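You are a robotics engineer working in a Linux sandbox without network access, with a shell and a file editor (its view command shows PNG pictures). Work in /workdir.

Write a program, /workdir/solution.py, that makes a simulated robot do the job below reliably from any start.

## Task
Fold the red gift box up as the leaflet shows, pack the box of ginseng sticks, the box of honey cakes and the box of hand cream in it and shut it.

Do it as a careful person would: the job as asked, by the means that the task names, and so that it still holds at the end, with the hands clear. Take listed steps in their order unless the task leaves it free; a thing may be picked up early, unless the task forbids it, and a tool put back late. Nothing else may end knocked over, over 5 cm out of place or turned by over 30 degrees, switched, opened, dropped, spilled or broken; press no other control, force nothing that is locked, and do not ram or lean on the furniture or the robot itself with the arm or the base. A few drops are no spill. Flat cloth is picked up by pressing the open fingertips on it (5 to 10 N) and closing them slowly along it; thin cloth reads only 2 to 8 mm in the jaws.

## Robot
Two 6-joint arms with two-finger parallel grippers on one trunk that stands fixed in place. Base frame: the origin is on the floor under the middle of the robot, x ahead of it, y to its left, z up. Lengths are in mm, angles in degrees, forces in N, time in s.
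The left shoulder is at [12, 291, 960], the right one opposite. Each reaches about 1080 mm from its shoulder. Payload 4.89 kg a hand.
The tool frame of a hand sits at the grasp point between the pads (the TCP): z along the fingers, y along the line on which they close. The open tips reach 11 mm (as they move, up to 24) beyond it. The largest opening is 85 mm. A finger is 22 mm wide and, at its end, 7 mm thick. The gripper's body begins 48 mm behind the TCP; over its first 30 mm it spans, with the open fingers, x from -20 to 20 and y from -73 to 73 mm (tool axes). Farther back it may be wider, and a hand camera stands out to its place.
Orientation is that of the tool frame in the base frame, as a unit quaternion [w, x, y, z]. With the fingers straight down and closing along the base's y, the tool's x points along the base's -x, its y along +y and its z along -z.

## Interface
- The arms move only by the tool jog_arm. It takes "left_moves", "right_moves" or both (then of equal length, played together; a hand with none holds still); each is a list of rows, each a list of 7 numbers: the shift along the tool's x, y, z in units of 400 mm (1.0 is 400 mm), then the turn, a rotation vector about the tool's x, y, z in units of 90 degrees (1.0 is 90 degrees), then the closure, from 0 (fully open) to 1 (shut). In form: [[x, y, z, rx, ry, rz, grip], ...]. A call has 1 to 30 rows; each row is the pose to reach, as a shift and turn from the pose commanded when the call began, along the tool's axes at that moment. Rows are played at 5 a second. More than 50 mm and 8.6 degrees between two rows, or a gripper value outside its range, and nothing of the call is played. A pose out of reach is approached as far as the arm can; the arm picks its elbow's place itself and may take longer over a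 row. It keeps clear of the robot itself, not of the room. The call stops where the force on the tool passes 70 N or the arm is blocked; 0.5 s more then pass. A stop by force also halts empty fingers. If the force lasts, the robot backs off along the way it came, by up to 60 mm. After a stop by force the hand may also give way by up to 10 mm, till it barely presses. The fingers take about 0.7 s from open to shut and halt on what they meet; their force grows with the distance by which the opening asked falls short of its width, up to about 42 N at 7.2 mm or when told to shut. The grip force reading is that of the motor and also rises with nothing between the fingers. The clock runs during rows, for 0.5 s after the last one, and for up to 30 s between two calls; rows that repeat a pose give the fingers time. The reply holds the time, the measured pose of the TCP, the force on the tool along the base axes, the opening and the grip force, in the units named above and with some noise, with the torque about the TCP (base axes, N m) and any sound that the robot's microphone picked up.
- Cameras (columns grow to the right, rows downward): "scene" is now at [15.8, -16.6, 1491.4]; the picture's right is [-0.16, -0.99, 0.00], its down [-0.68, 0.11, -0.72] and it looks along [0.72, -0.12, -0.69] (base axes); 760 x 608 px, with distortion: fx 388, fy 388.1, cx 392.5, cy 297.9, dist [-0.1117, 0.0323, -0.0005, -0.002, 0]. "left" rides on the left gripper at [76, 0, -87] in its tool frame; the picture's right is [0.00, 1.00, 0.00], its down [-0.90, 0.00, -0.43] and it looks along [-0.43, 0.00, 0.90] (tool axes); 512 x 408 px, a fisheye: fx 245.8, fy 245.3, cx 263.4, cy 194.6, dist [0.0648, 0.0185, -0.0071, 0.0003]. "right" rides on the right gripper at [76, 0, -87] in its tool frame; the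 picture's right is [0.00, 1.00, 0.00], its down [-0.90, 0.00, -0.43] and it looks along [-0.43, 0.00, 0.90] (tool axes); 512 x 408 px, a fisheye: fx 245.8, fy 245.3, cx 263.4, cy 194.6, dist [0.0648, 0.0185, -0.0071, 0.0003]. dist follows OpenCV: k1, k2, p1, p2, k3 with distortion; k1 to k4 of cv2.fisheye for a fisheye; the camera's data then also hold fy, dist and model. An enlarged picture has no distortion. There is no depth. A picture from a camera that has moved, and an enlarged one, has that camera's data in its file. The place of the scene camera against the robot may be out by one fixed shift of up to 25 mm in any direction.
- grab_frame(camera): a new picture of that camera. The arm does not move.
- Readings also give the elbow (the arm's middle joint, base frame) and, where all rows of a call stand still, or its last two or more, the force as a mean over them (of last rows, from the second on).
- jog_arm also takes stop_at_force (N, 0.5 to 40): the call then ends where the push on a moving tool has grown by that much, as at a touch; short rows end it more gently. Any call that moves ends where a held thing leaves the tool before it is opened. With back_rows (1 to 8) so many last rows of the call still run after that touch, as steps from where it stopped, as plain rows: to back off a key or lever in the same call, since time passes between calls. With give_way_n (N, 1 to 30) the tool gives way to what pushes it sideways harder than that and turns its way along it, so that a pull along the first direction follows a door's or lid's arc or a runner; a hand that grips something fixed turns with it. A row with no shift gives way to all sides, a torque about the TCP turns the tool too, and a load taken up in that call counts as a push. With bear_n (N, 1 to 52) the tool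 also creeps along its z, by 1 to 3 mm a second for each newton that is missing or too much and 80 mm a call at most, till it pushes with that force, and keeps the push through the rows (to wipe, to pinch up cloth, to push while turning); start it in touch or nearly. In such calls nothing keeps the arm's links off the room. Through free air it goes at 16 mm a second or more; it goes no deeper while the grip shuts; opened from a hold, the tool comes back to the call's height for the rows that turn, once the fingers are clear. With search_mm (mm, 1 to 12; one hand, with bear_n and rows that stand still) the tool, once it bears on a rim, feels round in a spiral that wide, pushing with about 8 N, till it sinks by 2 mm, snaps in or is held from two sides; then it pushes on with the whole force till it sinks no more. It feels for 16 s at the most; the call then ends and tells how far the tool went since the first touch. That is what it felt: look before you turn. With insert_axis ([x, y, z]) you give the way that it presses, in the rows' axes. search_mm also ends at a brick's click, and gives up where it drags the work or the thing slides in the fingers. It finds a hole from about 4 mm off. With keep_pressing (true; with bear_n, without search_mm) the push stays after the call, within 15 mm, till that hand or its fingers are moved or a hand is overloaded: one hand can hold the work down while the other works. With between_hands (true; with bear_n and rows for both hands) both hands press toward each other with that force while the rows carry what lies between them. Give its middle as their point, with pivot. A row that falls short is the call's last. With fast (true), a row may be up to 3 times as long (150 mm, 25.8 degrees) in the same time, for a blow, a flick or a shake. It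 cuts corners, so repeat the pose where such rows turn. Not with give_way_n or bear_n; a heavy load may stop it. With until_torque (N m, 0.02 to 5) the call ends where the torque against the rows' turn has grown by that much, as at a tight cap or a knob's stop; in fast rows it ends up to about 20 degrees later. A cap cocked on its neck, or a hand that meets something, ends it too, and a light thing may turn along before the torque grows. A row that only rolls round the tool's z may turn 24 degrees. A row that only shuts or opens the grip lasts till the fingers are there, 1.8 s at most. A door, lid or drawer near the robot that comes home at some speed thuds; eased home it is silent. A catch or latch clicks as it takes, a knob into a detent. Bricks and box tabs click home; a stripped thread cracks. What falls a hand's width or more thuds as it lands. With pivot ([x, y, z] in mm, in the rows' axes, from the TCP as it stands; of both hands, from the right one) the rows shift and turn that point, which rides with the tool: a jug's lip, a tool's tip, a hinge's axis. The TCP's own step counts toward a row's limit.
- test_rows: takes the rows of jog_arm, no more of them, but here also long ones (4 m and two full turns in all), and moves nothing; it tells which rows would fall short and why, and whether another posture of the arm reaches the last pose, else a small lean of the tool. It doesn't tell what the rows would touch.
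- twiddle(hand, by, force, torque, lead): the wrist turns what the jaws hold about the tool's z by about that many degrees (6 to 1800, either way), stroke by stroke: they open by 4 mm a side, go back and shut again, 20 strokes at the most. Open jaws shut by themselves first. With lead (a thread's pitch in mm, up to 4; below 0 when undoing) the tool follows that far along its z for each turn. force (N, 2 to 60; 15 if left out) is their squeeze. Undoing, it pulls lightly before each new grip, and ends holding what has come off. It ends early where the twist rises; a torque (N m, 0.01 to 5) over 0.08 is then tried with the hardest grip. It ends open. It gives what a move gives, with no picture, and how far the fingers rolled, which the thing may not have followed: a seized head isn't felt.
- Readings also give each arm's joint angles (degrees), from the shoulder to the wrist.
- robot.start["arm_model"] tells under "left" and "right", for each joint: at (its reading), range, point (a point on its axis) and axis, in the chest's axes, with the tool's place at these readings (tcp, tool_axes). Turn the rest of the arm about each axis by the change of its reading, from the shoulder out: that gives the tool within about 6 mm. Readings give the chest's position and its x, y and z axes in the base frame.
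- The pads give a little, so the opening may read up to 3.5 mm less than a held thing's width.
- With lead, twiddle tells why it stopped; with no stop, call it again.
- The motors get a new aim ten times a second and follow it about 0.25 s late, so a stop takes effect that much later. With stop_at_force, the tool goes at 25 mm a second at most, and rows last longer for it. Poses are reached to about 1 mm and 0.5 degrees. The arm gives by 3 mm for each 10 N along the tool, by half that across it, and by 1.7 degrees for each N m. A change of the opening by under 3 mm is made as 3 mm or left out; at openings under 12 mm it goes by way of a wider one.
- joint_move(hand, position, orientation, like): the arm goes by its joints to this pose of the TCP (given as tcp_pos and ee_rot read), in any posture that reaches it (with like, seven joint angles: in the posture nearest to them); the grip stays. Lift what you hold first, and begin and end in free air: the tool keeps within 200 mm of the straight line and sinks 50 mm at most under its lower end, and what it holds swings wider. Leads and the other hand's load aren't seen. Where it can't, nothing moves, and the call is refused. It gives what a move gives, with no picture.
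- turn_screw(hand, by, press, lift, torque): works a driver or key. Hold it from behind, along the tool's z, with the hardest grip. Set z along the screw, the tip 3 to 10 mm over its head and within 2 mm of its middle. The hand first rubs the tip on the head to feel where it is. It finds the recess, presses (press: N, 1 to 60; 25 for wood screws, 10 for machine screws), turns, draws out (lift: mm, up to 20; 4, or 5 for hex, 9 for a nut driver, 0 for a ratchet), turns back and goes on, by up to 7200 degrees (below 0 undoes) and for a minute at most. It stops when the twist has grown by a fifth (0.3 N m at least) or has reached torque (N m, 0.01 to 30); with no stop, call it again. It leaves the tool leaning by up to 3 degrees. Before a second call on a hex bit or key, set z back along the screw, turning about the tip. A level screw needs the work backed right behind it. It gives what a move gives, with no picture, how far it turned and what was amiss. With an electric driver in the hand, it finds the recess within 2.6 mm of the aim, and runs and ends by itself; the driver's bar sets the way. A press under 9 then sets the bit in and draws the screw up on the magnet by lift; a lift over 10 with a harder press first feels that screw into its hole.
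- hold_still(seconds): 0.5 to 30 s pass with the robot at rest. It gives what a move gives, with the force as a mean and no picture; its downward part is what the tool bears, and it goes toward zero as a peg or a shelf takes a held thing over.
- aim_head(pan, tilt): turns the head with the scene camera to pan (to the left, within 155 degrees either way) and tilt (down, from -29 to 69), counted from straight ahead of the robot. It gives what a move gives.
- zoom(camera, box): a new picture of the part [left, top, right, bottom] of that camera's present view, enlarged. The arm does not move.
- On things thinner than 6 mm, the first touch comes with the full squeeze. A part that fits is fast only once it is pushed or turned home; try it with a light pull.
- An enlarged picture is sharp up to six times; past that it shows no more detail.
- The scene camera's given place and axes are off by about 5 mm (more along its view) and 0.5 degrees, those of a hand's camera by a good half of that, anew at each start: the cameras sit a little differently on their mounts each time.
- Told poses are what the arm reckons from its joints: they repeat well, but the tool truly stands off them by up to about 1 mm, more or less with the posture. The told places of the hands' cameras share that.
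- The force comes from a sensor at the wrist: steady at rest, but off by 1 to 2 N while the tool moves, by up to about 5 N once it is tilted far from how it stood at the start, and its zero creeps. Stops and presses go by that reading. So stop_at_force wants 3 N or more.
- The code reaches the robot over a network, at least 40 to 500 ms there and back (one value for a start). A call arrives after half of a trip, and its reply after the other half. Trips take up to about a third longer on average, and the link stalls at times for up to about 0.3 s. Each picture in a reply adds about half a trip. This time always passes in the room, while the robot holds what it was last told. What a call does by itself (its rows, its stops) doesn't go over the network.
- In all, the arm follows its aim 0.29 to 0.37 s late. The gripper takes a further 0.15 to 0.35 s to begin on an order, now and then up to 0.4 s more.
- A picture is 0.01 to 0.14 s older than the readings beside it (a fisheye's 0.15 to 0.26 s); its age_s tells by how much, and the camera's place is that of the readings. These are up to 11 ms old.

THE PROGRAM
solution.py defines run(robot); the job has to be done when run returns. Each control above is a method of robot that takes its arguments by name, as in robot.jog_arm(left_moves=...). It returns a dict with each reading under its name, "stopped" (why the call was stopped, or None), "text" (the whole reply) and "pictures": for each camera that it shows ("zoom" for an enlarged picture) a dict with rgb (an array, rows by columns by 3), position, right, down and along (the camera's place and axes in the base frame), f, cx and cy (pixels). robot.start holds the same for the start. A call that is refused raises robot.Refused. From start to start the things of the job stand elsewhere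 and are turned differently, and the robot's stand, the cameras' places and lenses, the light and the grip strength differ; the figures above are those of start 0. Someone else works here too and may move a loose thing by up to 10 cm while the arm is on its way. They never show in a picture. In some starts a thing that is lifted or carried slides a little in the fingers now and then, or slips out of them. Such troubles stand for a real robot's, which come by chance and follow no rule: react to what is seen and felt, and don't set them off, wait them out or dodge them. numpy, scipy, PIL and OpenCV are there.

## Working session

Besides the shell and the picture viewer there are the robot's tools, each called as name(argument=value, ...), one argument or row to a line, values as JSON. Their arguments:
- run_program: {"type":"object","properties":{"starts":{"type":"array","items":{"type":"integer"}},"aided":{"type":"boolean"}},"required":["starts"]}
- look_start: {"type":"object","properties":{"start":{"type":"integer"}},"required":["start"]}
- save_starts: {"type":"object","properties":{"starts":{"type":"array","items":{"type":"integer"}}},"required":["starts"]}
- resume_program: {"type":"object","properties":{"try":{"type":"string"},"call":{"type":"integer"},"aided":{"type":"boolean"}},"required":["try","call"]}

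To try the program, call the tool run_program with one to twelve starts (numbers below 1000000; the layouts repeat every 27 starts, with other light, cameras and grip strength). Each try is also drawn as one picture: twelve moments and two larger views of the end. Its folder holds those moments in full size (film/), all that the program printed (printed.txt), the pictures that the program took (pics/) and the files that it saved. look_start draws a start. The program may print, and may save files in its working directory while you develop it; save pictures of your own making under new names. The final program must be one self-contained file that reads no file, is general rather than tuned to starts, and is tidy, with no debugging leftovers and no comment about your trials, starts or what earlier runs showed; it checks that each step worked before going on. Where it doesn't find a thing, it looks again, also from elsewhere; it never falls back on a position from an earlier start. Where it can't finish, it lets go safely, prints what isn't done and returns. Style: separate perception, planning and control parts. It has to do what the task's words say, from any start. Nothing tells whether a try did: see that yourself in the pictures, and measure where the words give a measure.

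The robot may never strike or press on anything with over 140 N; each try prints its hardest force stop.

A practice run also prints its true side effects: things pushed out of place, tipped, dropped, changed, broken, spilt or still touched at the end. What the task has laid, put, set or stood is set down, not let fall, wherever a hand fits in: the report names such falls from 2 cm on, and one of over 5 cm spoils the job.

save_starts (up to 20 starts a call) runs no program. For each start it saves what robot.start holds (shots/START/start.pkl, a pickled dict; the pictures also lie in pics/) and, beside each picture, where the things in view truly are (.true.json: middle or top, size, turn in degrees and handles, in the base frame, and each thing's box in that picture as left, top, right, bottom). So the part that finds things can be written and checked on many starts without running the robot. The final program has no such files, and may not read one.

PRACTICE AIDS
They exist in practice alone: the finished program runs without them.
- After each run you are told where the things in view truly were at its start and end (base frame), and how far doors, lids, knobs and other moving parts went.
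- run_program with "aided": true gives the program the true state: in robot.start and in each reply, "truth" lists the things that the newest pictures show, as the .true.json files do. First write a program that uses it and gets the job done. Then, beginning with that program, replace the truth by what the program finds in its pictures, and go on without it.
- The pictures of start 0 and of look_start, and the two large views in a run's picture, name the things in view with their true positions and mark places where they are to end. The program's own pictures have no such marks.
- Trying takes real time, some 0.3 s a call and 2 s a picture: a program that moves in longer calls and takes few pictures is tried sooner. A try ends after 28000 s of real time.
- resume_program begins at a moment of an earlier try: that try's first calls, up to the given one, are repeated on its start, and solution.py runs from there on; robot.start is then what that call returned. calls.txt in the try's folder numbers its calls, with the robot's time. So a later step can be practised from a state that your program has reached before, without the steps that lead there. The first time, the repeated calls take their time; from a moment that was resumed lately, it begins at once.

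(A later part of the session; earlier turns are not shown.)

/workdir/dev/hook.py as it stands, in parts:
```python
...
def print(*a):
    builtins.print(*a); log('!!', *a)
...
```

run_program(
  starts=[215,217,218,219],
  aided=true,
)

```text
start 215: the program ran to its end; ended at 1024 s after 429 calls; force stops 1, the hardest at 70 N; side effects: none; picture: runs/050_start215/film.png
truly, at the start (base frame, mm): red gift box middle [712.0, -175.0, 726.0], turned -56.0 degrees; box of ginseng sticks middle [933.0, -454.0, 737.0], turned -43.0 degrees; red gift box inside top [715.0, -172.0, 728.0], turned -56.0 degrees; box of honey cakes middle [996.0, -387.0, 737.0], turned -43.0 degrees; box of hand cream middle [1059.0, -319.0, 737.0], turned -43.0 degrees; red gift box left wall top middle [614.0, -27.0, 726.0], turned to 0.0 degrees (shut 90.0, open 0.0); red gift box left inner wall middle [591.0, 6.0, 726.0], turned to 0.0 degrees (shut 90.0, open 0.0); red gift box left outer wall middle [636.0, -61.0, 726.0], turned to -0.0 degrees (shut 90.0, open 0.0); red gift box left back ear middle [724.0, -21.0, 726.0], turned to 0.0 degrees (shut 90.0, open 0.0); red gift box left front ear middle [565.0, -126.0, 726.0], turned to -0.0 degrees (shut 90.0, open 0.0); red gift box left lid wing middle [807.0, 27.0, 726.0], turned to 0.0 degrees (shut 90.0, open 0.0); red gift box back wall middle [792.0, -121.0, 726.0], turned to -0.0 degrees (shut 90.0, open 0.0); red gift box front wall middle [631.0, -228.0, 726.0], turned to 0.0 degrees (shut 90.0, open 0.0); red gift box lid middle [871.0, -68.0, 726.0], turned to -0.0 degrees (shut 90.0, open 0.0); red gift box right front ear middle [700.0, -328.0, 726.0], turned to -0.0 degrees (shut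 90.0, open 0.0); red gift box tuck flap middle [947.0, -18.0, 726.0], turned to -0.0 degrees (shut 90.0, open 0.0)
truly, at the end (base frame, mm): red gift box middle [581.0, 59.0, 726.0], turned -90.0 degrees; red gift box right wall top middle [580.0, -36.0, 802.0], turned to 89.4 degrees (shut 90.0, open 0.0); red gift box left wall top middle [581.0, 154.0, 801.0], turned to 92.9 degrees (shut 90.0, open 0.0); red gift box right outer wall middle [580.0, -39.0, 764.0], turned to 89.6 degrees (shut 90.0, open 0.0); red gift box right front ear middle [548.0, -36.0, 763.0], turned to 89.5 degrees (shut 90.0, open 0.0); red gift box left outer wall middle [581.0, 158.0, 764.0], turned to 89.7 degrees (shut 90.0, open 0.0); red gift box left front ear middle [549.0, 154.0, 763.0], turned to 89.5 degrees (shut 90.0, open 0.0); red gift box right inner wall middle [581.0, -32.0, 765.0], turned to 90.0 degrees (shut 90.0, open 0.0); red gift box right lid wing middle [582.0, -25.0, 772.0], turned to 96.1 degrees (shut 90.0, open 0.0); red gift box left inner wall middle [581.0, 151.0, 764.0], turned to 86.6 degrees (shut 90.0, open 0.0); red gift box left lid wing middle [583.0, 143.0, 772.0], turned to 96.2 degrees (shut 90.0, open 0.0); red gift box lid middle [581.0, 59.0, 800.0], turned to 90.7 degrees (shut 90.0, open 0.0); red gift box tuck flap middle [525.0, 59.0, 764.0], turned to 88.9 degrees (shut 90.0, open 0.0); red gift box front wall middle [522.0, 59.0, 764.0], turned to 89.3 degrees (shut 90.0, open 0.0); red gift box back wall middle [639.0, 59.0, 764.0], turned to 91.0 degrees (shut 90.0, open 0.0)
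truly, parts that move: red gift box left wall top turns from 90 (shut) to 0 (open) degrees: 0 at the start, -0.8 to 97.8 on the way, 92.9 at the end; red gift box left inner wall turns from 90 (shut) to 0 (open) degrees: 0 at the start, 0 to 101 on the way, 86.6 at the end; red gift box left outer wall turns from 90 (shut) to 0 (open) degrees: -0 at the start, -0 to 90.3 on the way, 89.7 at the end; red gift box left back ear turns from 90 (shut) to 0 (open) degrees: 0 at the start, -33.8 to 149.6 on the way, 89.5 at the end; red gift box left front ear turns from 90 (shut) to 0 (open) degrees: -0 at the start, -39.9 to 147.4 on the way, 89.5 at the end; red gift box left lid wing turns from 90 (shut) to 0 (open) degrees: 0 at the start, 0 to 162.7 on the way, 96.2 at the end; red gift box back wall turns from 90 (shut) to 0 (open) degrees: -0 at the start, -0.9 to 149.6 on the way, 91 at the end; red gift box front wall turns from 90 (shut) to 0 (open) degrees: 0 at the start, 0 to 150 on the way, 89.3 at the end
Could not slide the blank to the workplace: stopped in row 8 (left hand): the force on the tool passed its limit at 70 N (the readings are from after the stop); the commanded pose is now the measured one
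The gift box is folded, packed and shut.

start 217: the program ran to its end; ended at 938 s after 408 calls; force stops 0; side effects: none; picture: runs/050_start217/film.png
truly, at the start (base frame, mm): red gift box middle [694.0, -106.0, 726.0], turned -43.0 degrees; box of ginseng sticks middle [931.0, -428.0, 737.0], turned -40.0 degrees; red gift box inside top [696.0, -103.0, 728.0], turned -43.0 degrees; box of honey cakes middle [990.0, -358.0, 737.0], turned -40.0 degrees; box of hand cream middle [1049.0, -287.0, 737.0], turned -40.0 degrees; red gift box left inner wall middle [534.0, 41.0, 726.0], turned to 0.0 degrees (shut 90.0, open 0.0); red gift box left wall top middle [564.0, 14.0, 726.0], turned to 0.0 degrees (shut 90.0, open 0.0); red gift box left outer wall middle [594.0, -14.0, 726.0], turned to -0.0 degrees (shut 90.0, open 0.0); red gift box left back ear middle [669.0, 46.0, 726.0], turned to 0.0 degrees (shut 90.0, open 0.0); red gift box left lid wing middle [739.0, 112.0, 726.0], turned to 0.0 degrees (shut 90.0, open 0.0); red gift box left front ear middle [540.0, -94.0, 726.0], turned to -0.0 degrees (shut 90.0, open 0.0); red gift box back wall middle [759.0, -35.0, 726.0], turned to -0.0 degrees (shut 90.0, open 0.0); red gift box right front ear middle [718.0, -259.0, 726.0], turned to -0.0 degrees (shut 90.0, open 0.0); red gift box lid middle [824.0, 34.0, 726.0], turned to -0.0 degrees (shut 90.0, open 0.0); red gift box front wall middle [628.0, -177.0, 726.0], turned to 0.0 degrees (shut 90.0, open 0.0)
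truly, at the end (base frame, mm): red gift box middle [580.0, 59.0, 726.0], turned -89.0 degrees; red gift box right wall top middle [582.0, -36.0, 801.0], turned to 92.4 degrees (shut 90.0, open 0.0); red gift box left wall top middle [578.0, 154.0, 801.0], turned to 92.9 degrees (shut 90.0, open 0.0); red gift box right front ear middle [550.0, -37.0, 763.0], turned to 89.5 degrees (shut 90.0, open 0.0); red gift box right outer wall middle [583.0, -40.0, 764.0], turned to 89.6 degrees (shut 90.0, open 0.0); red gift box left outer wall middle [578.0, 157.0, 764.0], turned to 89.7 degrees (shut 90.0, open 0.0); red gift box left front ear middle [545.0, 153.0, 763.0], turned to 89.5 degrees (shut 90.0, open 0.0); red gift box right inner wall middle [582.0, -32.0, 764.0], turned to 87.0 degrees (shut 90.0, open 0.0); red gift box left inner wall middle [578.0, 150.0, 764.0], turned to 86.5 degrees (shut 90.0, open 0.0); red gift box right lid wing middle [584.0, -25.0, 771.0], turned to 96.2 degrees (shut 90.0, open 0.0); red gift box left lid wing middle [580.0, 144.0, 771.0], turned to 94.9 degrees (shut 90.0, open 0.0); red gift box lid middle [581.0, 59.0, 799.0], turned to 91.3 degrees (shut 90.0, open 0.0); red gift box front wall middle [521.0, 58.0, 764.0], turned to 89.3 degrees (shut 90.0, open 0.0); red gift box tuck flap middle [524.0, 58.0, 763.0], turned to 88.4 degrees (shut 90.0, open 0.0); red gift box back wall middle [639.0, 60.0, 764.0], turned to 91.0 degrees (shut 90.0, open 0.0); gift box leaflet middle [975.0, 254.0, 858.0], turned -50.0 degrees
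truly, parts that move: red gift box left inner wall turns from 90 (shut) to 0 (open) degrees: 0 at the start, 0 to 99.6 on the way, 86.5 at the end; red gift box left wall top turns from 90 (shut) to 0 (open) degrees: 0 at the start, -0.8 to 96.9 on the way, 92.9 at the end; red gift box left outer wall turns from 90 (shut) to 0 (open) degrees: -0 at the start, -0 to 90.3 on the way, 89.7 at the end; red gift box left back ear turns from 90 (shut) to 0 (open) degrees: 0 at the start, -35.8 to 147.8 on the way, 89.5 at the end; red gift box left lid wing turns from 90 (shut) to 0 (open) degrees: 0 at the start, 0 to 161 on the way, 94.9 at the end; red gift box left front ear turns from 90 (shut) to 0 (open) degrees: -0 at the start, -35.8 to 147.5 on the way, 89.5 at the end; red gift box back wall turns from 90 (shut) to 0 (open) degrees: -0 at the start, -0.7 to 150.1 on the way, 91 at the end; red gift box right front ear turns from 90 (shut) to 0 (open) degrees: -0 at the start, -35.8 to 148.7 on the way, 89.5 at the end
The gift box is folded, packed and shut.

start 218: the program ran to its end; ended at 830 s after 414 calls; force stops 0; side effects: none; picture: runs/050_start218/film.png
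truly, at the start (base frame, mm): red gift box middle [718.0, -179.0, 726.0], turned -15.0 degrees; box of ginseng sticks middle [954.0, -453.0, 737.0], turned -36.0 degrees; red gift box inside top [719.0, -175.0, 728.0], turned -15.0 degrees; box of honey cakes middle [1008.0, -378.0, 737.0], turned -36.0 degrees; box of hand cream middle [1062.0, -304.0, 737.0], turned -36.0 degrees; red gift box left back ear middle [625.0, -56.0, 726.0], turned to 0.0 degrees (shut 90.0, open 0.0); red gift box left lid wing middle [656.0, 35.0, 726.0], turned to 0.0 degrees (shut 90.0, open 0.0); red gift box left wall top middle [547.0, -134.0, 726.0], turned to 0.0 degrees (shut 90.0, open 0.0); red gift box left inner wall middle [508.0, -124.0, 726.0], turned to 0.0 degrees (shut 90.0, open 0.0); red gift box left outer wall middle [586.0, -145.0, 726.0], turned to -0.0 degrees (shut 90.0, open 0.0); red gift box back wall middle [743.0, -86.0, 726.0], turned to -0.0 degrees (shut 90.0, open 0.0); red gift box lid middle [767.0, 6.0, 726.0], turned to -0.0 degrees (shut 90.0, open 0.0); red gift box left front ear middle [576.0, -240.0, 726.0], turned to -0.0 degrees (shut 90.0, open 0.0); red gift box tuck flap middle [790.0, 94.0, 726.0], turned to -0.0 degrees (shut 90.0, open 0.0); red gift box front wall middle [693.0, -272.0, 726.0], turned to 0.0 degrees (shut 90.0, open 0.0); red gift box right lid wing middle [878.0, -24.0, 726.0], turned to 0.0 degrees (shut 90.0, open 0.0)
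truly, at the end (base frame, mm): red gift box middle [579.0, 58.0, 726.0], turned -89.0 degrees; red gift box right wall top middle [580.0, -38.0, 801.0], turned to 93.5 degrees (shut 90.0, open 0.0); red gift box left wall top middle [578.0, 153.0, 801.0], turned to 92.2 degrees (shut 90.0, open 0.0); red gift box right outer wall middle [580.0, -41.0, 764.0], turned to 89.7 degrees (shut 90.0, open 0.0); red gift box right front ear middle [547.0, -38.0, 763.0], turned to 89.5 degrees (shut 90.0, open 0.0); red gift box left outer wall middle [578.0, 156.0, 764.0], turned to 89.6 degrees (shut 90.0, open 0.0); red gift box left front ear middle [545.0, 152.0, 763.0], turned to 89.5 degrees (shut 90.0, open 0.0); red gift box right inner wall middle [580.0, -34.0, 764.0], turned to 86.0 degrees (shut 90.0, open 0.0); red gift box right lid wing middle [582.0, -26.0, 771.0], turned to 96.3 degrees (shut 90.0, open 0.0); red gift box left inner wall middle [578.0, 149.0, 764.0], turned to 87.2 degrees (shut 90.0, open 0.0); red gift box left lid wing middle [580.0, 143.0, 771.0], turned to 93.9 degrees (shut 90.0, open 0.0); red gift box lid middle [579.0, 58.0, 799.0], turned to 91.2 degrees (shut 90.0, open 0.0); red gift box front wall middle [520.0, 57.0, 764.0], turned to 89.3 degrees (shut 90.0, open 0.0); red gift box tuck flap middle [523.0, 57.0, 763.0], turned to 88.5 degrees (shut 90.0, open 0.0); red gift box back wall middle [637.0, 58.0, 764.0], turned to 91.0 degrees (shut 90.0, open 0.0)
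truly, parts that move: red gift box left back ear turns from 90 (shut) to 0 (open) degrees: 0 at the start, -37.1 to 148.5 on the way, 89.5 at the end; red gift box left lid wing turns from 90 (shut) to 0 (open) degrees: 0 at the start, 0 to 160.4 on the way, 93.9 at the end; red gift box left wall top turns from 90 (shut) to 0 (open) degrees: 0 at the start, -0.8 to 96.4 on the way, 92.2 at the end; red gift box left inner wall turns from 90 (shut) to 0 (open) degrees: 0 at the start, 0 to 110.3 on the way, 87.2 at the end; red gift box left outer wall turns from 90 (shut) to 0 (open) degrees: -0 at the start, -0 to 90.3 on the way, 89.6 at the end; red gift box back wall turns from 90 (shut) to 0 (open) degrees: -0 at the start, -0.7 to 150.4 on the way, 91 at the end; red gift box lid turns from 90 (shut) to 0 (open) degrees: -0 at the start, -1.6 to 91.2 on the way, 91.2 at the end; red gift box left front ear turns from 90 (shut) to 0 (open) degrees: -0 at the start, -35.1 to 147.2 on the way, 89.5 at the end
The gift box is folded, packed and shut.

start 219: the program ran to its end; ended at 826 s after 394 calls; force stops 0; side effects: none; picture: runs/050_start219/film.png
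truly, at the start (base frame, mm): red gift box middle [642.0, -115.0, 726.0], turned -50.0 degrees; box of ginseng sticks middle [903.0, -438.0, 737.0], turned -51.0 degrees; red gift box inside top [645.0, -112.0, 728.0], turned -50.0 degrees; box of honey cakes middle [974.0, -380.0, 737.0], turned -51.0 degrees; box of hand cream middle [1045.0, -321.0, 737.0], turned -51.0 degrees; red gift box left back ear middle [638.0, 39.0, 726.0], turned to 0.0 degrees (shut 90.0, open 0.0); red gift box left lid wing middle [716.0, 95.0, 726.0], turned to 0.0 degrees (shut 90.0, open 0.0); red gift box left outer wall middle [555.0, -10.0, 726.0], turned to -0.0 degrees (shut 90.0, open 0.0); red gift box left wall top middle [529.0, 21.0, 726.0], turned to 0.0 degrees (shut 90.0, open 0.0); red gift box back wall middle [716.0, -53.0, 726.0], turned to -0.0 degrees (shut 90.0, open 0.0); red gift box left inner wall middle [503.0, 52.0, 726.0], turned to 0.0 degrees (shut 90.0, open 0.0); red gift box lid middle [789.0, 7.0, 726.0], turned to -0.0 degrees (shut 90.0, open 0.0); red gift box left front ear middle [491.0, -82.0, 726.0], turned to -0.0 degrees (shut 90.0, open 0.0); red gift box tuck flap middle [860.0, 65.0, 726.0], turned to -0.0 degrees (shut 90.0, open 0.0); red gift box front wall middle [568.0, -176.0, 726.0], turned to -0.0 degrees (shut 90.0, open 0.0); red gift box right back ear middle [793.0, -148.0, 726.0], turned to 0.0 degrees (shut 90.0, open 0.0)
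truly, at the end (base frame, mm): red gift box middle [582.0, 59.0, 726.0], turned -88.0 degrees; red gift box right wall top middle [586.0, -36.0, 801.0], turned to 92.5 degrees (shut 90.0, open 0.0); red gift box left wall top middle [579.0, 154.0, 801.0], turned to 92.1 degrees (shut 90.0, open 0.0); red gift box right front ear middle [553.0, -37.0, 763.0], turned to 89.5 degrees (shut 90.0, open 0.0); red gift box right outer wall middle [586.0, -39.0, 764.0], turned to 89.6 degrees (shut 90.0, open 0.0); red gift box left outer wall middle [578.0, 158.0, 764.0], turned to 89.6 degrees (shut 90.0, open 0.0); red gift box left front ear middle [546.0, 153.0, 763.0], turned to 89.5 degrees (shut 90.0, open 0.0); red gift box right inner wall middle [586.0, -32.0, 764.0], turned to 87.0 degrees (shut 90.0, open 0.0); red gift box left inner wall middle [579.0, 151.0, 764.0], turned to 87.3 degrees (shut 90.0, open 0.0); red gift box right lid wing middle [587.0, -25.0, 772.0], turned to 95.1 degrees (shut 90.0, open 0.0); red gift box left lid wing middle [580.0, 144.0, 772.0], turned to 95.1 degrees (shut 90.0, open 0.0); red gift box lid middle [583.0, 59.0, 800.0], turned to 90.4 degrees (shut 90.0, open 0.0); red gift box tuck flap middle [526.0, 57.0, 765.0], turned to 89.3 degrees (shut 90.0, open 0.0); red gift box front wall middle [523.0, 57.0, 764.0], turned to 89.3 degrees (shut 90.0, open 0.0); red gift box back wall middle [641.0, 62.0, 764.0], turned to 91.0 degrees (shut 90.0, open 0.0)
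truly, parts that move: red gift box left back ear turns from 90 (shut) to 0 (open) degrees: 0 at the start, -33.2 to 146.8 on the way, 89.5 at the end; red gift box left lid wing turns from 90 (shut) to 0 (open) degrees: 0 at the start, 0 to 160.5 on the way, 95.1 at the end; red gift box left outer wall turns from 90 (shut) to 0 (open) degrees: -0 at the start, -0 to 90.3 on the way, 89.6 at the end; red gift box left wall top turns from 90 (shut) to 0 (open) degrees: 0 at the start, -0.8 to 94.4 on the way, 92.1 at the end; red gift box back wall turns from 90 (shut) to 0 (open) degrees: -0 at the start, -0.7 to 149.5 on the way, 91 at the end; red gift box left inner wall turns from 90 (shut) to 0 (open) degrees: 0 at the start, 0 to 109.1 on the way, 87.3 at the end; red gift box lid turns from 90 (shut) to 0 (open) degrees: -0 at the start, -1.3 to 90.4 on the way, 90.4 at the end; red gift box left front ear turns from 90 (shut) to 0 (open) degrees: -0 at the start, -32.3 to 143.7 on the way, 89.5 at the end
The gift box is folded, packed and shut.
```

```bash
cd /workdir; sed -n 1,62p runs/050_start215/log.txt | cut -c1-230
```

```text
== STEP 0 after call 0 t=0.0 real=0: slide the blank to the workplace
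#2 choose_diagonal:8 l[-119.9    0.7  150. ] F[ 0.2 -0.5  0.7] g0 r[119.5   0.1 149.7] F[-0.1  0.2 -0.2] g0 |  BOX[-9.7  1.7  1. ]y0t0 ginse[345.2  28.9  12. ]y13t0 honey[324.9 118.6  12. ]y13t0 hand [303.7 208.9  12. ]y13t0 
  LOOK#4 0.2s [ 711.  -172.8  724.7] -56.4 moved[-12.1   2.1] sup[(193, 0), (171, 0)]  ERR[-2.4  0.3 -0.3] y-0.4 
#5 slide:10 l[-167.6  -83.2   45.2] F[ 0.7 -0.1  0.4] g0 r[168.1  82.8  44.6] F[-0.1  0.3 -0.1] g0 |  
  LOOK#7 0.2s [ 710.9 -173.   724.4] -56.6 moved[ 0.1 -0.1] sup[(108, 1), (82, 0)]  ERR[-2.3  0.2 -0.6] y-0.6 
#8 land:3 l[-167.4  -83.3    6.9] F[0.3 0.1 0.7] g0 r[167.7  83.5   6.7] F[0.5 0.4 0.2] g0 |  
#9 land:7 l[-167.5  -83.5    1.7] F[0.4 0.  0.6] g0 r[168.   83.3   2. ] F[0.8 0.1 0.3] g0 |  
#10 land:7 l[-167.5  -83.6   -0.1] F[ 0.1 -0.3  0.4] g0 r[167.5  83.4  -0.1] F[ 0.3 -0.1  0.4] g0 |  
#11 land:7 l[-167.5  -83.6   -0.2] F[0.2 0.1 2.7] g0 r[167.8  83.4  -0.6] F[-0.3 -0.8  3.6] g0 |  
#12 slide:19 l[-156.8  -72.9   -0.2] F[-1.7 -2.   3.1] g0 r[157.7  72.6  -0.5] F[1.3 1.2 1.9] g0 |  
#13 slide:23 l[-227.6  -78.2   -0.3] F[ 2.9 -0.7  3.3] g0 r[86.  65.7 -0.4] F[ 2.6 -0.5  3.6] g0 |  BOX[-69.5  -5.5   1.6]y1t0 
#14 slide:23 l[-228.5  -78.9   -0.2] F[ 2.6 -0.5  3.1] g0 r[86.1 65.9 -0.6] F[ 2.1 -0.1  2.7] g0 |  BOX[-69.1  -5.2   2.6]y1t0 
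#15 slide:23 l[-227.7  -78.3   -0.1] F[ 2.9 -0.2  2.8] g0 r[86.6 66.3 -0.5] F[ 2.1 -0.1  2.3] g0 |  BOX[-70.   -5.2   1.6]y1t0 
#16 slide:23 l[-196.7   -8.     0. ] F[ 0.8 -2.4  2.8] g0 r[146.6  36.4  -0.5] F[2.5 1.1 2.9] g0 |  BOX[-23.6  13.9   2.6]y-17t0 
#17 slide:23 l[-187.8  -30.9   -0.1] F[-0.2  0.4  0.2] g0 r[147.2  55.3  -0.3] F[ 0.5 -0.1 -0.4] g0 |  BOX[-21.2  10.9   2.6]y-11t0 row 8 (left hand): the force on the tool passed its limit at 70 
!! Could not slide the blank to the workplace: stopped in row 8 (left hand): the force on the tool passed its limit at 70 N (the readings are from after the stop); the commanded pose is now the measured one
#18 recover_aims:3 l[-187.8  -30.8   -0.1] F[ 0.1  0.2 -0.1] g0 r[147.5  55.5  -0.3] F[ 0.3 -0.4 -0.6] g0 |  
#19 withdraw:7 l[-187.2  -30.9  150.1] F[ 0.2 -0.1  0.3] g0 r[147.4  55.6  -0.2] F[ 0.2 -0.4 -0.4] g0 |  
#20 watch:1 l[-301.3   55.5  165. ] F[-0.5 -0.8  0. ] g50 r[147.2  55.8  -0.3] F[ 0.3 -0.2 -0.1] g0 |  
#21 withdraw:7 l[-301.5   55.5  165. ] F[-0.4 -0.8  0.1] g50 r[147.4  55.4 150. ] F[ 0.5 -0.1 -0.7] g0 |  
#22 watch:1 l[-301.    55.5  165.1] F[-0.7 -0.6  0.5] g50 r[217.1 -94.  164.5] F[ 0.9  1.  -0.2] g50 |  
#24 choose_diagonal:8 l[-119.2   -0.2  149.8] F[-0.2  0.8 -0.1] g0 r[119.4  -0.4 149.8] F[ 0.3 -0.2 -0.4] g0 |  
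  LOOK#26 0.3s [581.3  49.4 724.1] -84.5 moved[-8.2  3.1] sup[(220, 0), (206, 0)]  ERR[-1.3  1.4 -0.9] y0.5 
#27 slide:10 l[-167.6  -83.1   45.1] F[0.2 0.6 0.6] g0 r[167.6  83.8  44.9] F[-0.5 -0.3  0.2] g0 |  
  LOOK#29 0.3s [580.9  49.4 723.9] -84.6 moved[ 0.  -0.3] sup[(120, 0), (79, 0)]  ERR[-1.3  1.1 -1.1] y0.4 
#30 land:3 l[-167.3  -83.5    6.9] F[0.2 0.2 0.5] g0 r[168.3  83.5   6.6] F[ 0.7  0.1 -0.1] g0 |  
#31 land:7 l[-167.2  -83.4    1.8] F[ 0.2 -0.3  0.7] g0 r[167.9  83.    1.8] F[0.6 0.1 0.4] g0 |  
#32 land:7 l[-167.1  -83.5    0.4] F[ 0.4 -0.8  1.7] g0 r[167.9  83.1  -0. ] F[0.4 0.1 0.3] g0 |  
#33 land:7 l[-167.1  -83.5    0.4] F[ 0.5 -0.3  1.7] g0 r[167.9  83.1  -0. ] F[ 0.7 -0.6  2.7] g0 |  
#34 land:7 l[-167.1  -83.5    0.4] F[ 0.5 -0.3  3.7] g0 r[167.9  83.1  -0. ] F[ 0.8 -0.2  2.8] g0 |  
#35 slide:19 l[-156.6  -72.6    0.4] F[-0.  -0.3  0.4] g0 r[157.1  72.5  -0. ] F[1.7 1.6 2.5] g0 |  
#36 slide:23 l[-172.4  -52.4    0.5] F[ 0.  -0.8  0. ] g0 r[153.2  62.7   0.3] F[1.5 1.9 3.5] g0 |  BOX[-9.1  5.9  3.1]y-5t0 
#37 slide:27 l[-159.3  -75.2    4.9] F[-0.1  0.6  0.2] g0 r[159.6  75.    3.2] F[-0.3  0.  -0.2] g0 |  
#38 slide:28 l[-161.9  -77.3   59.7] F[0.1 0.2 0.1] g0 r[162.2  77.   60.1] F[ 0.1 -0.4 -0.8] g0 |  
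#41 place_blank:7 l[-129.9   90.2  170.2] F[-0.  -0.3 -0.3] g85 r[130.6  90.3 169.7] F[ 0.1 -0.2  0.1] g85 |  
  LOOK#43 0.3s [583.7  56.5 723.4] -89.6 moved[ 3.5 -1.3] sup[(275, 7), (267, 0)]  ERR[ 2.5 -2.3 -1.6] y0.4 
#46 place_blank:12 |  
  CAL [585.7  58.5 724.1] -89.7 ERR[ 0.5 -0.3 -0.9] y0.3 scene[-15.33, 11.12, 25.72, -0.62, -0.07, -0.18] left[0.85, 0.19, -0.85, -0.27, 0.13, -0.09] right[-2.39, 0.88, -0.6, -0.04, 0.2, -0.07]
== STEP 1 after call 49 t=87.1 real=332: crease the front wall
#50 come_over:3 l[ 15.6  19.  129.7] F[0.1 0.2 1.1] g85 |  
  LOOK#53 0.4s [586.1  58.5 724.1] -89.7 moved[-0.1  0.4] sup[(172, 1), (306, 0), (264, 0)]  ERR[ 0.5  0.1 -0.9] y0.3 
#54 press:3 l[15.5 20.  19.3] F[1.  0.2 1. ] g85 |  
#55 press:6 l[13.9 19.9 10. ] F[-4.2 -2.9 13.4] g86 |  
#56 press:6 l[12.3 19.8  7.9] F[-4.4 -4.3 21.7] g86 |  
#57 press:6 l[10.7 19.5  6.8] F[-6.2 -4.1 26.8] g86 |  
#58 press:6 l[ 8.8 19.3  6.1] F[-6.8 -2.4 26.6] g86 |  
  LOOK#61 0.4s [586.7  57.1 724.1] -89.6 moved[1.4 0.6] sup[(85, 0), (255, 0), (292, 0)]  ERR[ 0.9  0.7 -0.9] y0.4 
#62 bear_on_edge:3 l[ 7.1 18.7  6. ] F[-6.9 -2.1 26.1] g86 r[  25.9 -125.1  102.8] F[0.3 0.2 0.4] g36 |  
#63 land:3 l[ 7.2 18.7  6. ] F[-7.  -2.4 26.1] g86 r[  25.2 -125.     8.1] F[ 0.1 -0.   0.2] g36 |  
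#64 land:7 l[ 7.2 18.8  5.9] F[-7.  -1.9 26. ] g86 r[  25.2 -124.7    3. ] F[-0.  -0.4  1.4] g36 |  
#65 land:7 l[ 7.2 18.8  5.9] F[-7.1 -2.  25.7] g86 r[  26.1 -124.8    3.1] F[-0.9 -0.1  2.6] g36 |  
#66 bear_on_edge:7 l[ 7.2 18.9  5.9] F[-6.9 -1.2 25.2] g86 r[  26.  -114.9    2.6] F[ 0.1 -9.3  3.9] g38 |  
#67 bear_on_edge:7 l[ 7.  19.5  5.6] F[-7.1  2.3 23.8] g85 r[  26.3 -113.5    2.5] F[  2.1 -12.3   5.1] g38 |  
#68 bear_on_edge:7 l[ 7.  19.5  5.5] F[-7.   2.6 23.8] g85 r[  26.3 -113.2    2.5] F[  4.2 -14.3   5.8] g39 |  
#69 crease_front:9 l[ 7.1 20.2  5.4] F[-6.3  4.2 21.9] g85 r[ 27.  -96.   47.7] F[  3.4 -11.7   4.3] g38 | F=37 BOX[1.1 2.3 1.9]y1t0 
#70 watch:1 l[ 7.  20.1  5.2] F[-6.5  3.3 22.2] g85 | F=16 
  LOOK#73 1.4s [589.5  55.6 724.1] -89.5 moved[1.6 2.8] sup[(70, 0), (227, 0), (233, 0)] F=16 ERR[ 0.4  0.5 -0.9] y-0.5 
== STEP 2 after call 73 t=133.2 real=501: raise the lid end
#74 raise_back:7 l[ 5.6 17.1  5.1] F[-6.4  3.2 21.9] g85 r[170.6 194.6 126. ] F[0.6 1.3 0.4] g50 |  
#75 lift_off:3 l[ 8.4 13.1 10. ] F[1.1 1.2 2.4] g86 r[171.  195.  125.8] F[0.5 1.5 0.6] g50 |  
#76 lift_off:4 l[ 8.1 12.9 80.5] F[0.8 0.5 0.2] g85 r[171.  195.  125.8] F[0.5 1.6 0.2] g50 |  
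#77 hold:6 l[ -20.2 -112.5   80.4] F[0.1 0.5 0.6] g60 r[170.9 194.8 125.9] F[0.4 1.4 0.2] g50 |  
```

```bash
cd /workdir && sed -n '/STEP 13/,/STEP 14/p' runs/050_start215/log.txt | cut -c1-230; grep -h "click" runs/050*/log.txt | cut -c1-200
```

```text
== STEP 13 after call 249 t=592.4 real=1662: lock the right inner wall
#250 bend_inner_wall:4 l[-90.6  -2.4   9.9] F[-0.7 -0.3 30.4] g53 r[117.1   1.6 104.3] F[1.5 0.9 0.5] g70 | ro=90 rs=6 ri=12 
#251 bend_inner_wall:8 l[-90.5  -2.4   9.9] F[-0.4 -0.4 30. ] g53 r[69.7  0.9 72.5] F[0.7 1.1 1.9] g64 | rs=64 ri=23 
#252 bend_inner_wall:9 l[-90.6  -2.4   9.9] F[-0.2 -0.1 29.7] g53 r[88.4 -0.1 28.4] F[-14.1   0.5  11.5] g24 | rs=97 ri=66 
#253 squeeze_side:3 l[-90.6  -2.4   9.9] F[ 0.  -0.4 30. ] g53 r[88.8 -0.2 28.5] F[-13.6   1.    9.1] g24 |  
#254 squeeze_side:3 l[-90.5  -2.5   9.9] F[ 0.  -0.4 29.6] g53 r[92.4  0.3 27.7] F[-3.5 -0.3  8. ] g17 | rs=76 ri=96 
#255 squeeze_side:3 l[-90.4  -2.4   9.9] F[-0.4 -0.7 29.8] g53 r[95.5  0.5 25.5] F[3.2 1.5 4.9] g9 | rs=70 ri=110 
#256 squeeze_side:6 l[-90.5  -2.4   9.9] F[-0.5 -1.  30. ] g53 r[94.5 -0.4 24.5] F[0.2 0.3 0.4] g40 | rs=77 ri=102 
#257 tuck_side:13 l[-90.5  -2.4   9.9] F[-0.4 -0.7 29.7] g53 r[ 95.3 -10.2 120. ] F[ 0.4  0.  -0.1] g40 |  
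#258 tuck_side:14 l[-90.5  -2.4   9.9] F[-0.4 -0.9 30. ] g53 r[ 95.6 -10.4 120. ] F[-0.1  0.1  0.1] g0 |  
#259 tuck_side:15 l[-90.4  -2.4   9.9] F[-0.3 -0.7 30. ] g53 r[94.4 -0.5 84.3] F[0.8 0.2 0.2] g0 |  
#260 tuck_side:16 l[-90.4  -2.5   9.9] F[ 0.2  0.5 29.1] g53 r[94.  -0.1 78.2] F[ 0.1 -3.8 22.9] g0 | rs=91 ri=89  heard: click, click
#261 watch:1 l[-90.3  -2.4   9.8] F[-0.3 -1.2 29.6] g53 |  
  LOOK#264 2.0s [584.8  55.1 724.1] -90.8 moved[0.3 0.3] sup[(34, 0), (146, 11), (139, 0)] ro=91 ERR[ 0.9  1.8 -0.9] y-0.8 lfe-6 ls-5 li+4
== STEP 14 after call 264 t=633.9 real=1768: pack the box of ginseng sticks
#207 squeeze_side:3 l[-95.2   0.5  25.9] F[-3.5  3.1  4.6] g10 r[88.7 -1.3  2.9] F[-0.   0.7 28.8] g56 | ls=81  heard: click, click
#260 tuck_side:16 l[-90.4  -2.5   9.9] F[ 0.2  0.5 29.1] g53 r[94.  -0.1 78.2] F[ 0.1 -3.8 22.9] g0 | rs=91 ri=89  heard: click, click
#189 squeeze_side:3 l[-96.    0.6  25.3] F[-2.3 -1.9  7.9] g9 r[89.3 -2.7  3.1] F[-2.9  0.4 26.1] g56 | ls=81 li=100  heard: click, click
#232 squeeze_side:6 l[-91.4  -3.2   9.7] F[ 0.2 -1.1 30.3] g53 r[94.3 -0.4 23.4] F[-0.7  0.8  0.5] g40 | ri=99  heard: click, click
#201 tuck_side:16 l[-93.7   0.3  78.6] F[ 0.3 -3.8 26.7] g0 r[90.7 -2.8  2.8] F[-0.4  0.2 24.6] g56 | ls=91 li=89  heard: click, click
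#242 tuck_side:16 l[-91.1  -2.   10.1] F[-0.2  1.1 29.4] g53 r[93.   0.3 77.7] F[-0.1 -3.9 24.8] g0 | rs=95 ri=86  heard: click, click
#188 tuck_side:16 l[-94.3   0.1  78.3] F[ 0.7 -4.4 26.3] g0 r[90.4 -1.6  3.3] F[-1.8  1.3 24.3] g56 | ls=89 li=91  heard: click, click
#228 tuck_side:16 l[-91.5  -2.4   9.6] F[ 0.4  1.2 26.9] g53 r[92.9  0.1 78.1] F[-0.1 -3.7 24.3] g0 | rs=94 ri=86  heard: click, click
```

```bash
cd /workdir && for d in runs/040* runs/04[28]* runs/050*; do [ -f $d/log.txt ] || continue; echo -n "$(basename $d) "; sed -n '/STEP 0 /,/STEP 1[4 ]/p' $d/log.txt | grep -E "land:|slide:(2[0-4]|19)" | python3 -c "
import sys,re
L=[l for l in sys.stdin]
def p(l):
    v=[list(map(float,x.split())) for x in re.findall(r'\[([-\d. ]+)\]',l)[:4]]
    return v
first=[i for i,l in enumerate(L) if 'slide' in l][0]
a=p(L[first-1]); z=p([l for l in L if 'land:3' in l][0])
o=f'land L z{a[0][2]} F{a[1][2]-z[1][2]:.1f} R z{a[2][2]} F{a[3][2]-z[3][2]:.1f} | '
S=[p(l) for l in L[first+1:] if 'slide' in l]
o+='L '+' '.join(f'{s[0][2]}/{s[1][2]-z[1][2]:.0f}' for s in S[:6])+' R '+' '.join(f'{s[2][2]}/{s[3][2]-z[3][2]:.0f}' for s in S[:6])
print(o, 'STOP' if any('passed' in l for l in L) else '', sum('land:3' in l for l in L))
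"; done
```

```text
040_start101 land L z2.8 F3.0 R z2.6 F2.1 | L 4.4/-0 4.3/-0 4.5/-1 4.2/-1 4.1/-1 4.0/-0 R 3.8/2 4.0/0 3.9/1 3.9/2 3.5/3 3.8/4  2
040_start102 land L z0.6 F2.9 R z-0.9 F2.2 | L 0.2/0 0.0/-1 -0.5/-1 -0.5/-0 R 1.3/5 1.2/5 -1.2/-1 -1.2/-0  4
040_start103 land L z3.5 F2.8 R z3.8 F3.6 | L 3.7/4 3.7/3 3.6/3 R 4.0/-0 3.7/2 3.7/-0  1
040_start104 land L z-1.7 F2.3 R z-1.6 F3.6 | L -1.8/-0 -1.5/-1 -1.4/-1 -1.6/-1 -1.2/0 R -1.2/-0 -1.4/-0 -1.3/0 -1.4/0 -1.7/0  1
040_start105 land L z1.0 F2.8 R z1.6 F3.0 | L 1.5/-1 1.5/-0 1.7/-1 1.6/-0 1.6/-1 R 1.5/1 1.4/3 1.5/1 1.6/1 1.6/1  1
040_start106 land L z1.8 F3.2 R z1.6 F3.3 | L 2.9/1 3.4/-1 3.3/-1 3.0/-0 R 3.1/0 3.3/1 2.9/1 3.0/0  2
040_start113 land L z-2.9 F1.9 R z-1.4 F2.1 | L -2.4/0 -2.4/1 -2.2/0 -2.2/1 -1.9/0 R -1.5/3 -1.5/4 -1.5/3 -1.5/3 -1.6/4  1
040_start115 land L z0.4 F2.8 R z1.4 F2.6 | L 0.7/0 0.7/1 0.8/0 0.7/-0 0.5/0 R 1.0/0 1.2/2 1.2/-1 1.3/0 1.1/0  1
040_start117 land L z-0.3 F2.7 R z-0.1 F2.3 | L -0.2/0 -0.2/0 -0.4/0 -0.2/1 -0.3/2 R -0.2/3 -0.1/2 -0.3/3 -0.3/3 -0.2/3  1
040_start121 land L z0.1 F3.1 R z0.4 F2.1 | L 0.2/-1 0.5/0 0.2/0 0.2/0 R 0.5/-0 0.6/-1 0.4/-0 0.6/-1  1
048_start104 land L z-1.5 F2.8 R z-1.4 F2.5 | L -1.6/-0 -1.5/-1 -1.6/0 -1.7/2 -1.5/-0 -1.4/-0 R -1.3/-0 -1.3/2 -1.2/4 -1.4/2 -1.5/4 -1.5/4  1
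048_start105 land L z1.2 F2.0 R z1.7 F3.2 | L 1.3/-0 1.4/0 1.6/0 1.7/-1 1.6/0 1.4/-0 R 1.7/4 1.5/4 1.5/4 1.5/4 1.5/4 1.6/4  1
050_start215 land L z-0.2 F2.0 R z-0.6 F3.4 | L -0.3/3 -0.2/2 -0.1/2 0.0/2 -0.1/-0 0.4/-0 R -0.4/3 -0.6/2 -0.5/2 -0.5/3 -0.3/-1 -0.0/2 STOP 2
050_start217 land L z0.8 F3.2 R z0.9 F2.8 | L 1.1/0 0.9/0 1.6/0 1.3/-0 1.1/0 R 1.0/3 1.1/3 1.0/3 1.0/4 1.1/4  1
050_start218 land L z-0.9 F2.7 R z-1.1 F2.4 | L -0.3/-0 -0.1/0 -0.4/-0 -0.7/1 -0.3/-0 -0.6/0 R -1.1/3 -1.0/3 -0.9/3 -0.9/3 -1.1/2 -1.0/3  1
050_start219 land L z1.2 F1.5 R z1.6 F3.0 | L 1.8/0 2.7/1 2.1/1 2.2/0 R 1.3/3 1.4/3 1.3/3 1.3/4  1
```

```bash
cd /workdir && grep -rhi "mean" runs/0[0-3]*/printed.txt runs/0[0-3]*/log.txt 2>/dev/null | cut -c1-300 | head -5; grep -h "" runs/001*/printed.txt | head -60 | cut -c1-200
```

```text
left_mean force: [0.22, 0.24, 0.02]
right_mean force: [-1.93, 0.45, 28.2]grep: runs/001*/printed.txt: No such file or directory
```

```bash
cd /workdir && for d in runs/050*; do echo $d; grep -h "LOOK" $d/log.txt | python3 -c "
import sys,re
for l in sys.stdin:
    sup=eval(re.search(r'sup(\[.*?\)\])',l)[1]); c=sum(a for a,b in sup); k=sum(b for a,b in sup)
    e=list(map(float,re.search(r'ERR\[(.*?)\]',l)[1].split())); m=list(map(float,re.search(r'moved\[(.*?)\]',l)[1].split()))
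    dd=re.search(r'\)\] (.*?) ?ERR',l)[1]
    flag= c-5*k<170 or max(map(abs,e[:2]))>2.5 or max(map(abs,m))>5
    if flag or dd: print(l.split()[0][4:],f'{c}/{k}',dd,('e%s m%s'%(e[:2],m) if flag else ''),l.split(' y')[-1].strip().split(' ',1)[1:] if flag else '',end=' | ')
print()"; done
```

```text
runs/050_start215
#4 364/0  e[-2.4, 0.3] m[-12.1, 2.1] [] | #26 426/0  e[-1.3, 1.4] m[-8.2, 3.1] [] | #73 530/0 F=16   | #98 422/25 B=47   | #117 518/18 F=88   | #138 657/8 B=89   | #145 630/9 rfe=87   | #152 614/1 rbe=88   | #174 484/4 lfe=83   | #181 443/4 lbe=87   | #189 481/1 F=89   | #201 402/8 lo=44   | #216 393/7 lo=93   | #249 356/8 ro=44   | #264 319/11 ro=91   | #347 269/22  e[1.0, 1.8] m[0.6, 0.2] ['lfe-8 li+4'] | #374 385/10 rw=97   | #396 341/0 lw=100   | #406 320/2 T=35   | #426 346/1 L=93   | 
runs/050_start217
#4 417/0  e[-1.8, -1.7] m[2.0, -28.7] [] | #55 561/3 F=16   | #78 462/38 B=49   | #97 521/15 F=87   | #118 625/10 B=90   | #125 629/8 rfe=85   | #132 614/7 rbe=87   | #155 515/13 lfe=85   | #162 494/12 lbe=86   | #170 491/6 F=88   | #183 421/9 lo=44   | #198 401/6 lo=93   | #225 334/6 ro=43   | #240 301/8 ro=93   | #264 278/24  e[0.5, 1.5] m[0.2, 0.3] ['lfe-6 ls-4 li+5'] | #351 405/12 rw=97   | #373 349/7 lw=105   | #383 325/8 T=35   | #405 398/1 L=84   | 
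runs/050_start218
#4 348/2  e[4.0, -1.7] m[1.2, 15.3] [] | #7 203/0  e[2.8, -1.0] m[-1.1, 0.7] [] | #27 529/1  e[-2.9, 0.4] m[-2.9, -2.7] [] | #56 559/0 F=15   | #83 434/36 B=48   | #103 494/30 F=87   | #124 661/8 B=90   | #131 648/6 rfe=86   | #138 621/3 rbe=87   | #161 514/4 lfe=84   | #168 490/4 lbe=84   | #176 489/5 F=88   | #190 410/6 lo=43   | #205 401/6 lo=93   | #232 331/6 ro=43   | #246 304/6 ro=92   | #355 377/7 rw=97   | #377 354/2 lw=105   | #387 305/0 T=38   | #411 381/1 L=84   | 
runs/050_start219
#52 565/0 F=16   | #76 454/27 B=49   | #95 496/27 F=87   | #116 623/8 B=89   | #123 628/12 rfe=87   | #130 611/13 rbe=88   | #151 517/3 lfe=81   | #158 497/2 lbe=84   | #166 496/3 F=88   | #179 419/4 lo=45   | #192 420/2 lo=93   | #218 317/13 ro=43   | #232 299/9 ro=95   | #312 277/28  e[-0.9, 1.5] m[0.7, 0.0] ['lfe-9 li+4'] | #339 404/10 rw=97   | #361 370/0 lw=102   | #371 353/1 T=35   | #391 361/1 L=88   | 
```

```bash
cd /workdir && cat dev/dry.py; grep -h "GOOD#" runs/04*/log.txt runs/050*/log.txt | wc -l
```

```text
import sys,pickle,json,glob
sys.path.insert(0,'dev')
exec(''.join(open(f).read() for f in sorted(glob.glob('src/*.py'))))
import chk,kin
np.set_printoptions(precision=0,suppress=True,linewidth=220)
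N=int(sys.argv[1]); VERB=sys.argv[2:] 
st=pickle.load(open(f'shots/{N}/start.pkl','rb')); T={t['name']:t for t in json.load(open(f'shots/{N}/pics/000_scene.true.json'))['things']}
K={h:kin.Kin(st['arm_model'][h]) for h in('left','right')}
SH={'front':'F','back':'B','lid':'L','flap':'T'}
for s in SIDE.values(): SH.update({f'{s} front ear':s[0]+'fe',f'{s} back ear':s[0]+'be',f'{s} wing':s[0]+'w',f'{s} outer':s[0]+'o',f'{s} strip':s[0]+'t',f'{s} inner':s[0]+'i'})
def foot(p,a,q,b):
    t=np.linalg.lstsq(np.stack([a,-b],1),q-p,rcond=None)[0]; return p+a*t[0]
def arm(h,q):
    p,R,P,A=K[h].fk(q); W2=foot(P[4],A[4],P[5],A[5]); W1=foot(P[3],A[3],P[4],A[4]); S=foot(P[0],A[0],P[1],A[1])
    n=A[3]*np.sign(A[3]@(W1-S)); Fe=W1-n*127; E=P[2]+n*((Fe-P[2])@n); u=(W2-W1)/100
    seg=[(p-R[:,2]*150,W2-R[:,2]*20,42),(W1-u*20,W2,42),(Fe-n*20,W1,42),(E,Fe,42),(E,E-n*0+n*130,60)]
    return np.array([(*(a+(b-a)*t),r) for a,b,r in seg for t in np.linspace(0,1,8)])
class Robot:
    Refused = ValueError
    start=st; n=0; t=0
    def __init__(s):
        s.q={h:K[h].at.copy() for h in K}; s.p={h:(np.array(st[h+'_tcp_pos']),Rotation.from_quat(np.roll(st[h+'_ee_rot'],-1)).as_matrix(),85.) for h in K}
    def reply(s):
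        r=dict(stopped=None,text='heard: click')
        for h,(p,R,g) in s.p.items():
            r[h+'_tcp_pos']=p; r[h+'_ee_rot']=np.roll(Rotation.from_matrix(R).as_quat(),1); low=(p+R[:,2]*tip_reach(g))[2]-11*abs(R[2,0])-(g/2+7)*abs(R[2,1])-725-(3 if job.held and SIDE[job.held.hand]==h else 0)
            r[h+'_contact_force']=vec(0,0,3.4*max(0,-low)); r[h+'_finger_gap']=g+7 if g in(46,44,34) or abs(g-round(g))<1e-6 and round(g) in(46,44,34) and h=='right' else 9.6 if g<1 else g
        return r
    def hold_still(s,seconds): s.t+=seconds; return s.reply()
    def jog_arm(s,stop_at_force=None,**m):
        s.n+=1; fr=sys._getframe(1)
        while fr.f_code.co_name in('go','go_together','wait','set_gap','play'): fr=fr.f_back
        tag=f'{fr.f_code.co_name}:{fr.f_lineno-fr.f_code.co_firstlineno}'; p0=dict(s.p); n=len(next(iter(m.values()))); assert n<=30; s.t+=n*.2+.5
        best={}; pair=999; err=0; box=job.box; A={SH[k]:v for k,v in box.folds.items() if k in SH}
        for i in range(n):
            for k,rows in m.items():
                h=k[:-6]; r=np.array(rows[i]); p,R,_=p0[h]; p1=p+R@r[:3]*400; R1=R@Rotation.from_rotvec(r[3:6]*90,degrees=True).as_matrix()
                assert np.linalg.norm(p1-s.p[h][0])<50 and np.degrees(Rotation.from_matrix(s.p[h][1].T@R1).magnitude())<8.6 and 0<=r[6]<=1
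                s.p[h]=(p1,R1,85*(1-r[6])); s.q[h],e=K[h].ik(p1,R1,s.q[h],40); err=max(err,e)
                if VERB and (tag.split(':')[0] in VERB or VERB==['all']):
                    for d,part,pn in chk.clear(box.from_base(p1),box.axes.T@R1,s.p[h][2],A,skip=('table',))[:6]:
                        if pn!='table' and d<best.get(pn,(12,))[0]: best[pn]=(d,part,i)
            if i%2==0 or i==n-1:
                F=[np.vstack([arm(h,s.q[h]),np.pad(np.vstack(list(chk.gripper(s.p[h][2]).values()))[::5]@s.p[h][1].T+s.p[h][0],((0,0),(0,1)))]) for h in K]
                pair=min(pair,(np.linalg.norm(F[0][:,None,:3]-F[1][:,:3],axis=2)-F[0][:,None,3]-F[1][:,3]).min())
        if err>1 or pair<25 or best: print(' ',s.n,tag,list(m),f'rows{n}',f'IKERR{err:.0f} {s.q}' if err>1 else '',f'pair{pair:.0f}' if pair<25 else '',*[f'{pn}-{v[1]}:{v[0]:.0f}@{v[2]}' for pn,v in best.items()])
        return s.reply()
Eyes.find_blank=lambda s,e:(Box(vec(*T['red gift box']['centre'][:2],725),T['red gift box']['yaw']),View('scene',st['pictures']['scene'],np.zeros(6)))
Eyes.aim=lambda s,p:None; Eyes.track=lambda s,b,d:b; Eyes.box_views=lambda s,b:[]; Eyes.calibrate=lambda s,b,v:b; Eyes.sees_in_box=lambda *a:True
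SP={g.name:Spot(vec(*T[g.name]['centre'][:2],746),T[g.name]['yaw']) for g in GOODS}
Eyes.spot_from_head=lambda s,g,m,r:SP[g.name]; Eyes.spot_from_hand=lambda s,h,g,m:SP[g.name]
_bn=Job.put_down
def bn(s,g,sp): print('  fetch',g[3:]); _bn(s,g,sp); SP[g.good.name]=sp
Job.put_down=bn; Eyes.sees_past=lambda *a:True
def boe(s,hand,pose_at,force,out):
    s.go(hand,pose_at(0,-8).moved(z=100)); s.land({hand:pose_at(0,-8)},3.5); s.go(hand,pose_at(0,force/1.6)); return force/1.6
Arms.bear_on_edge=boe
robot=Robot(); job=Job(robot)
import os
only=os.environ.get('ONLY')
for k,(name,step) in enumerate(job.steps()):
    if only and str(k) not in only.split(','): continue
    if not only: print(k,name,robot.n,f'{robot.t:.0f}s')
    assert job.attempt(name,step)
477
```

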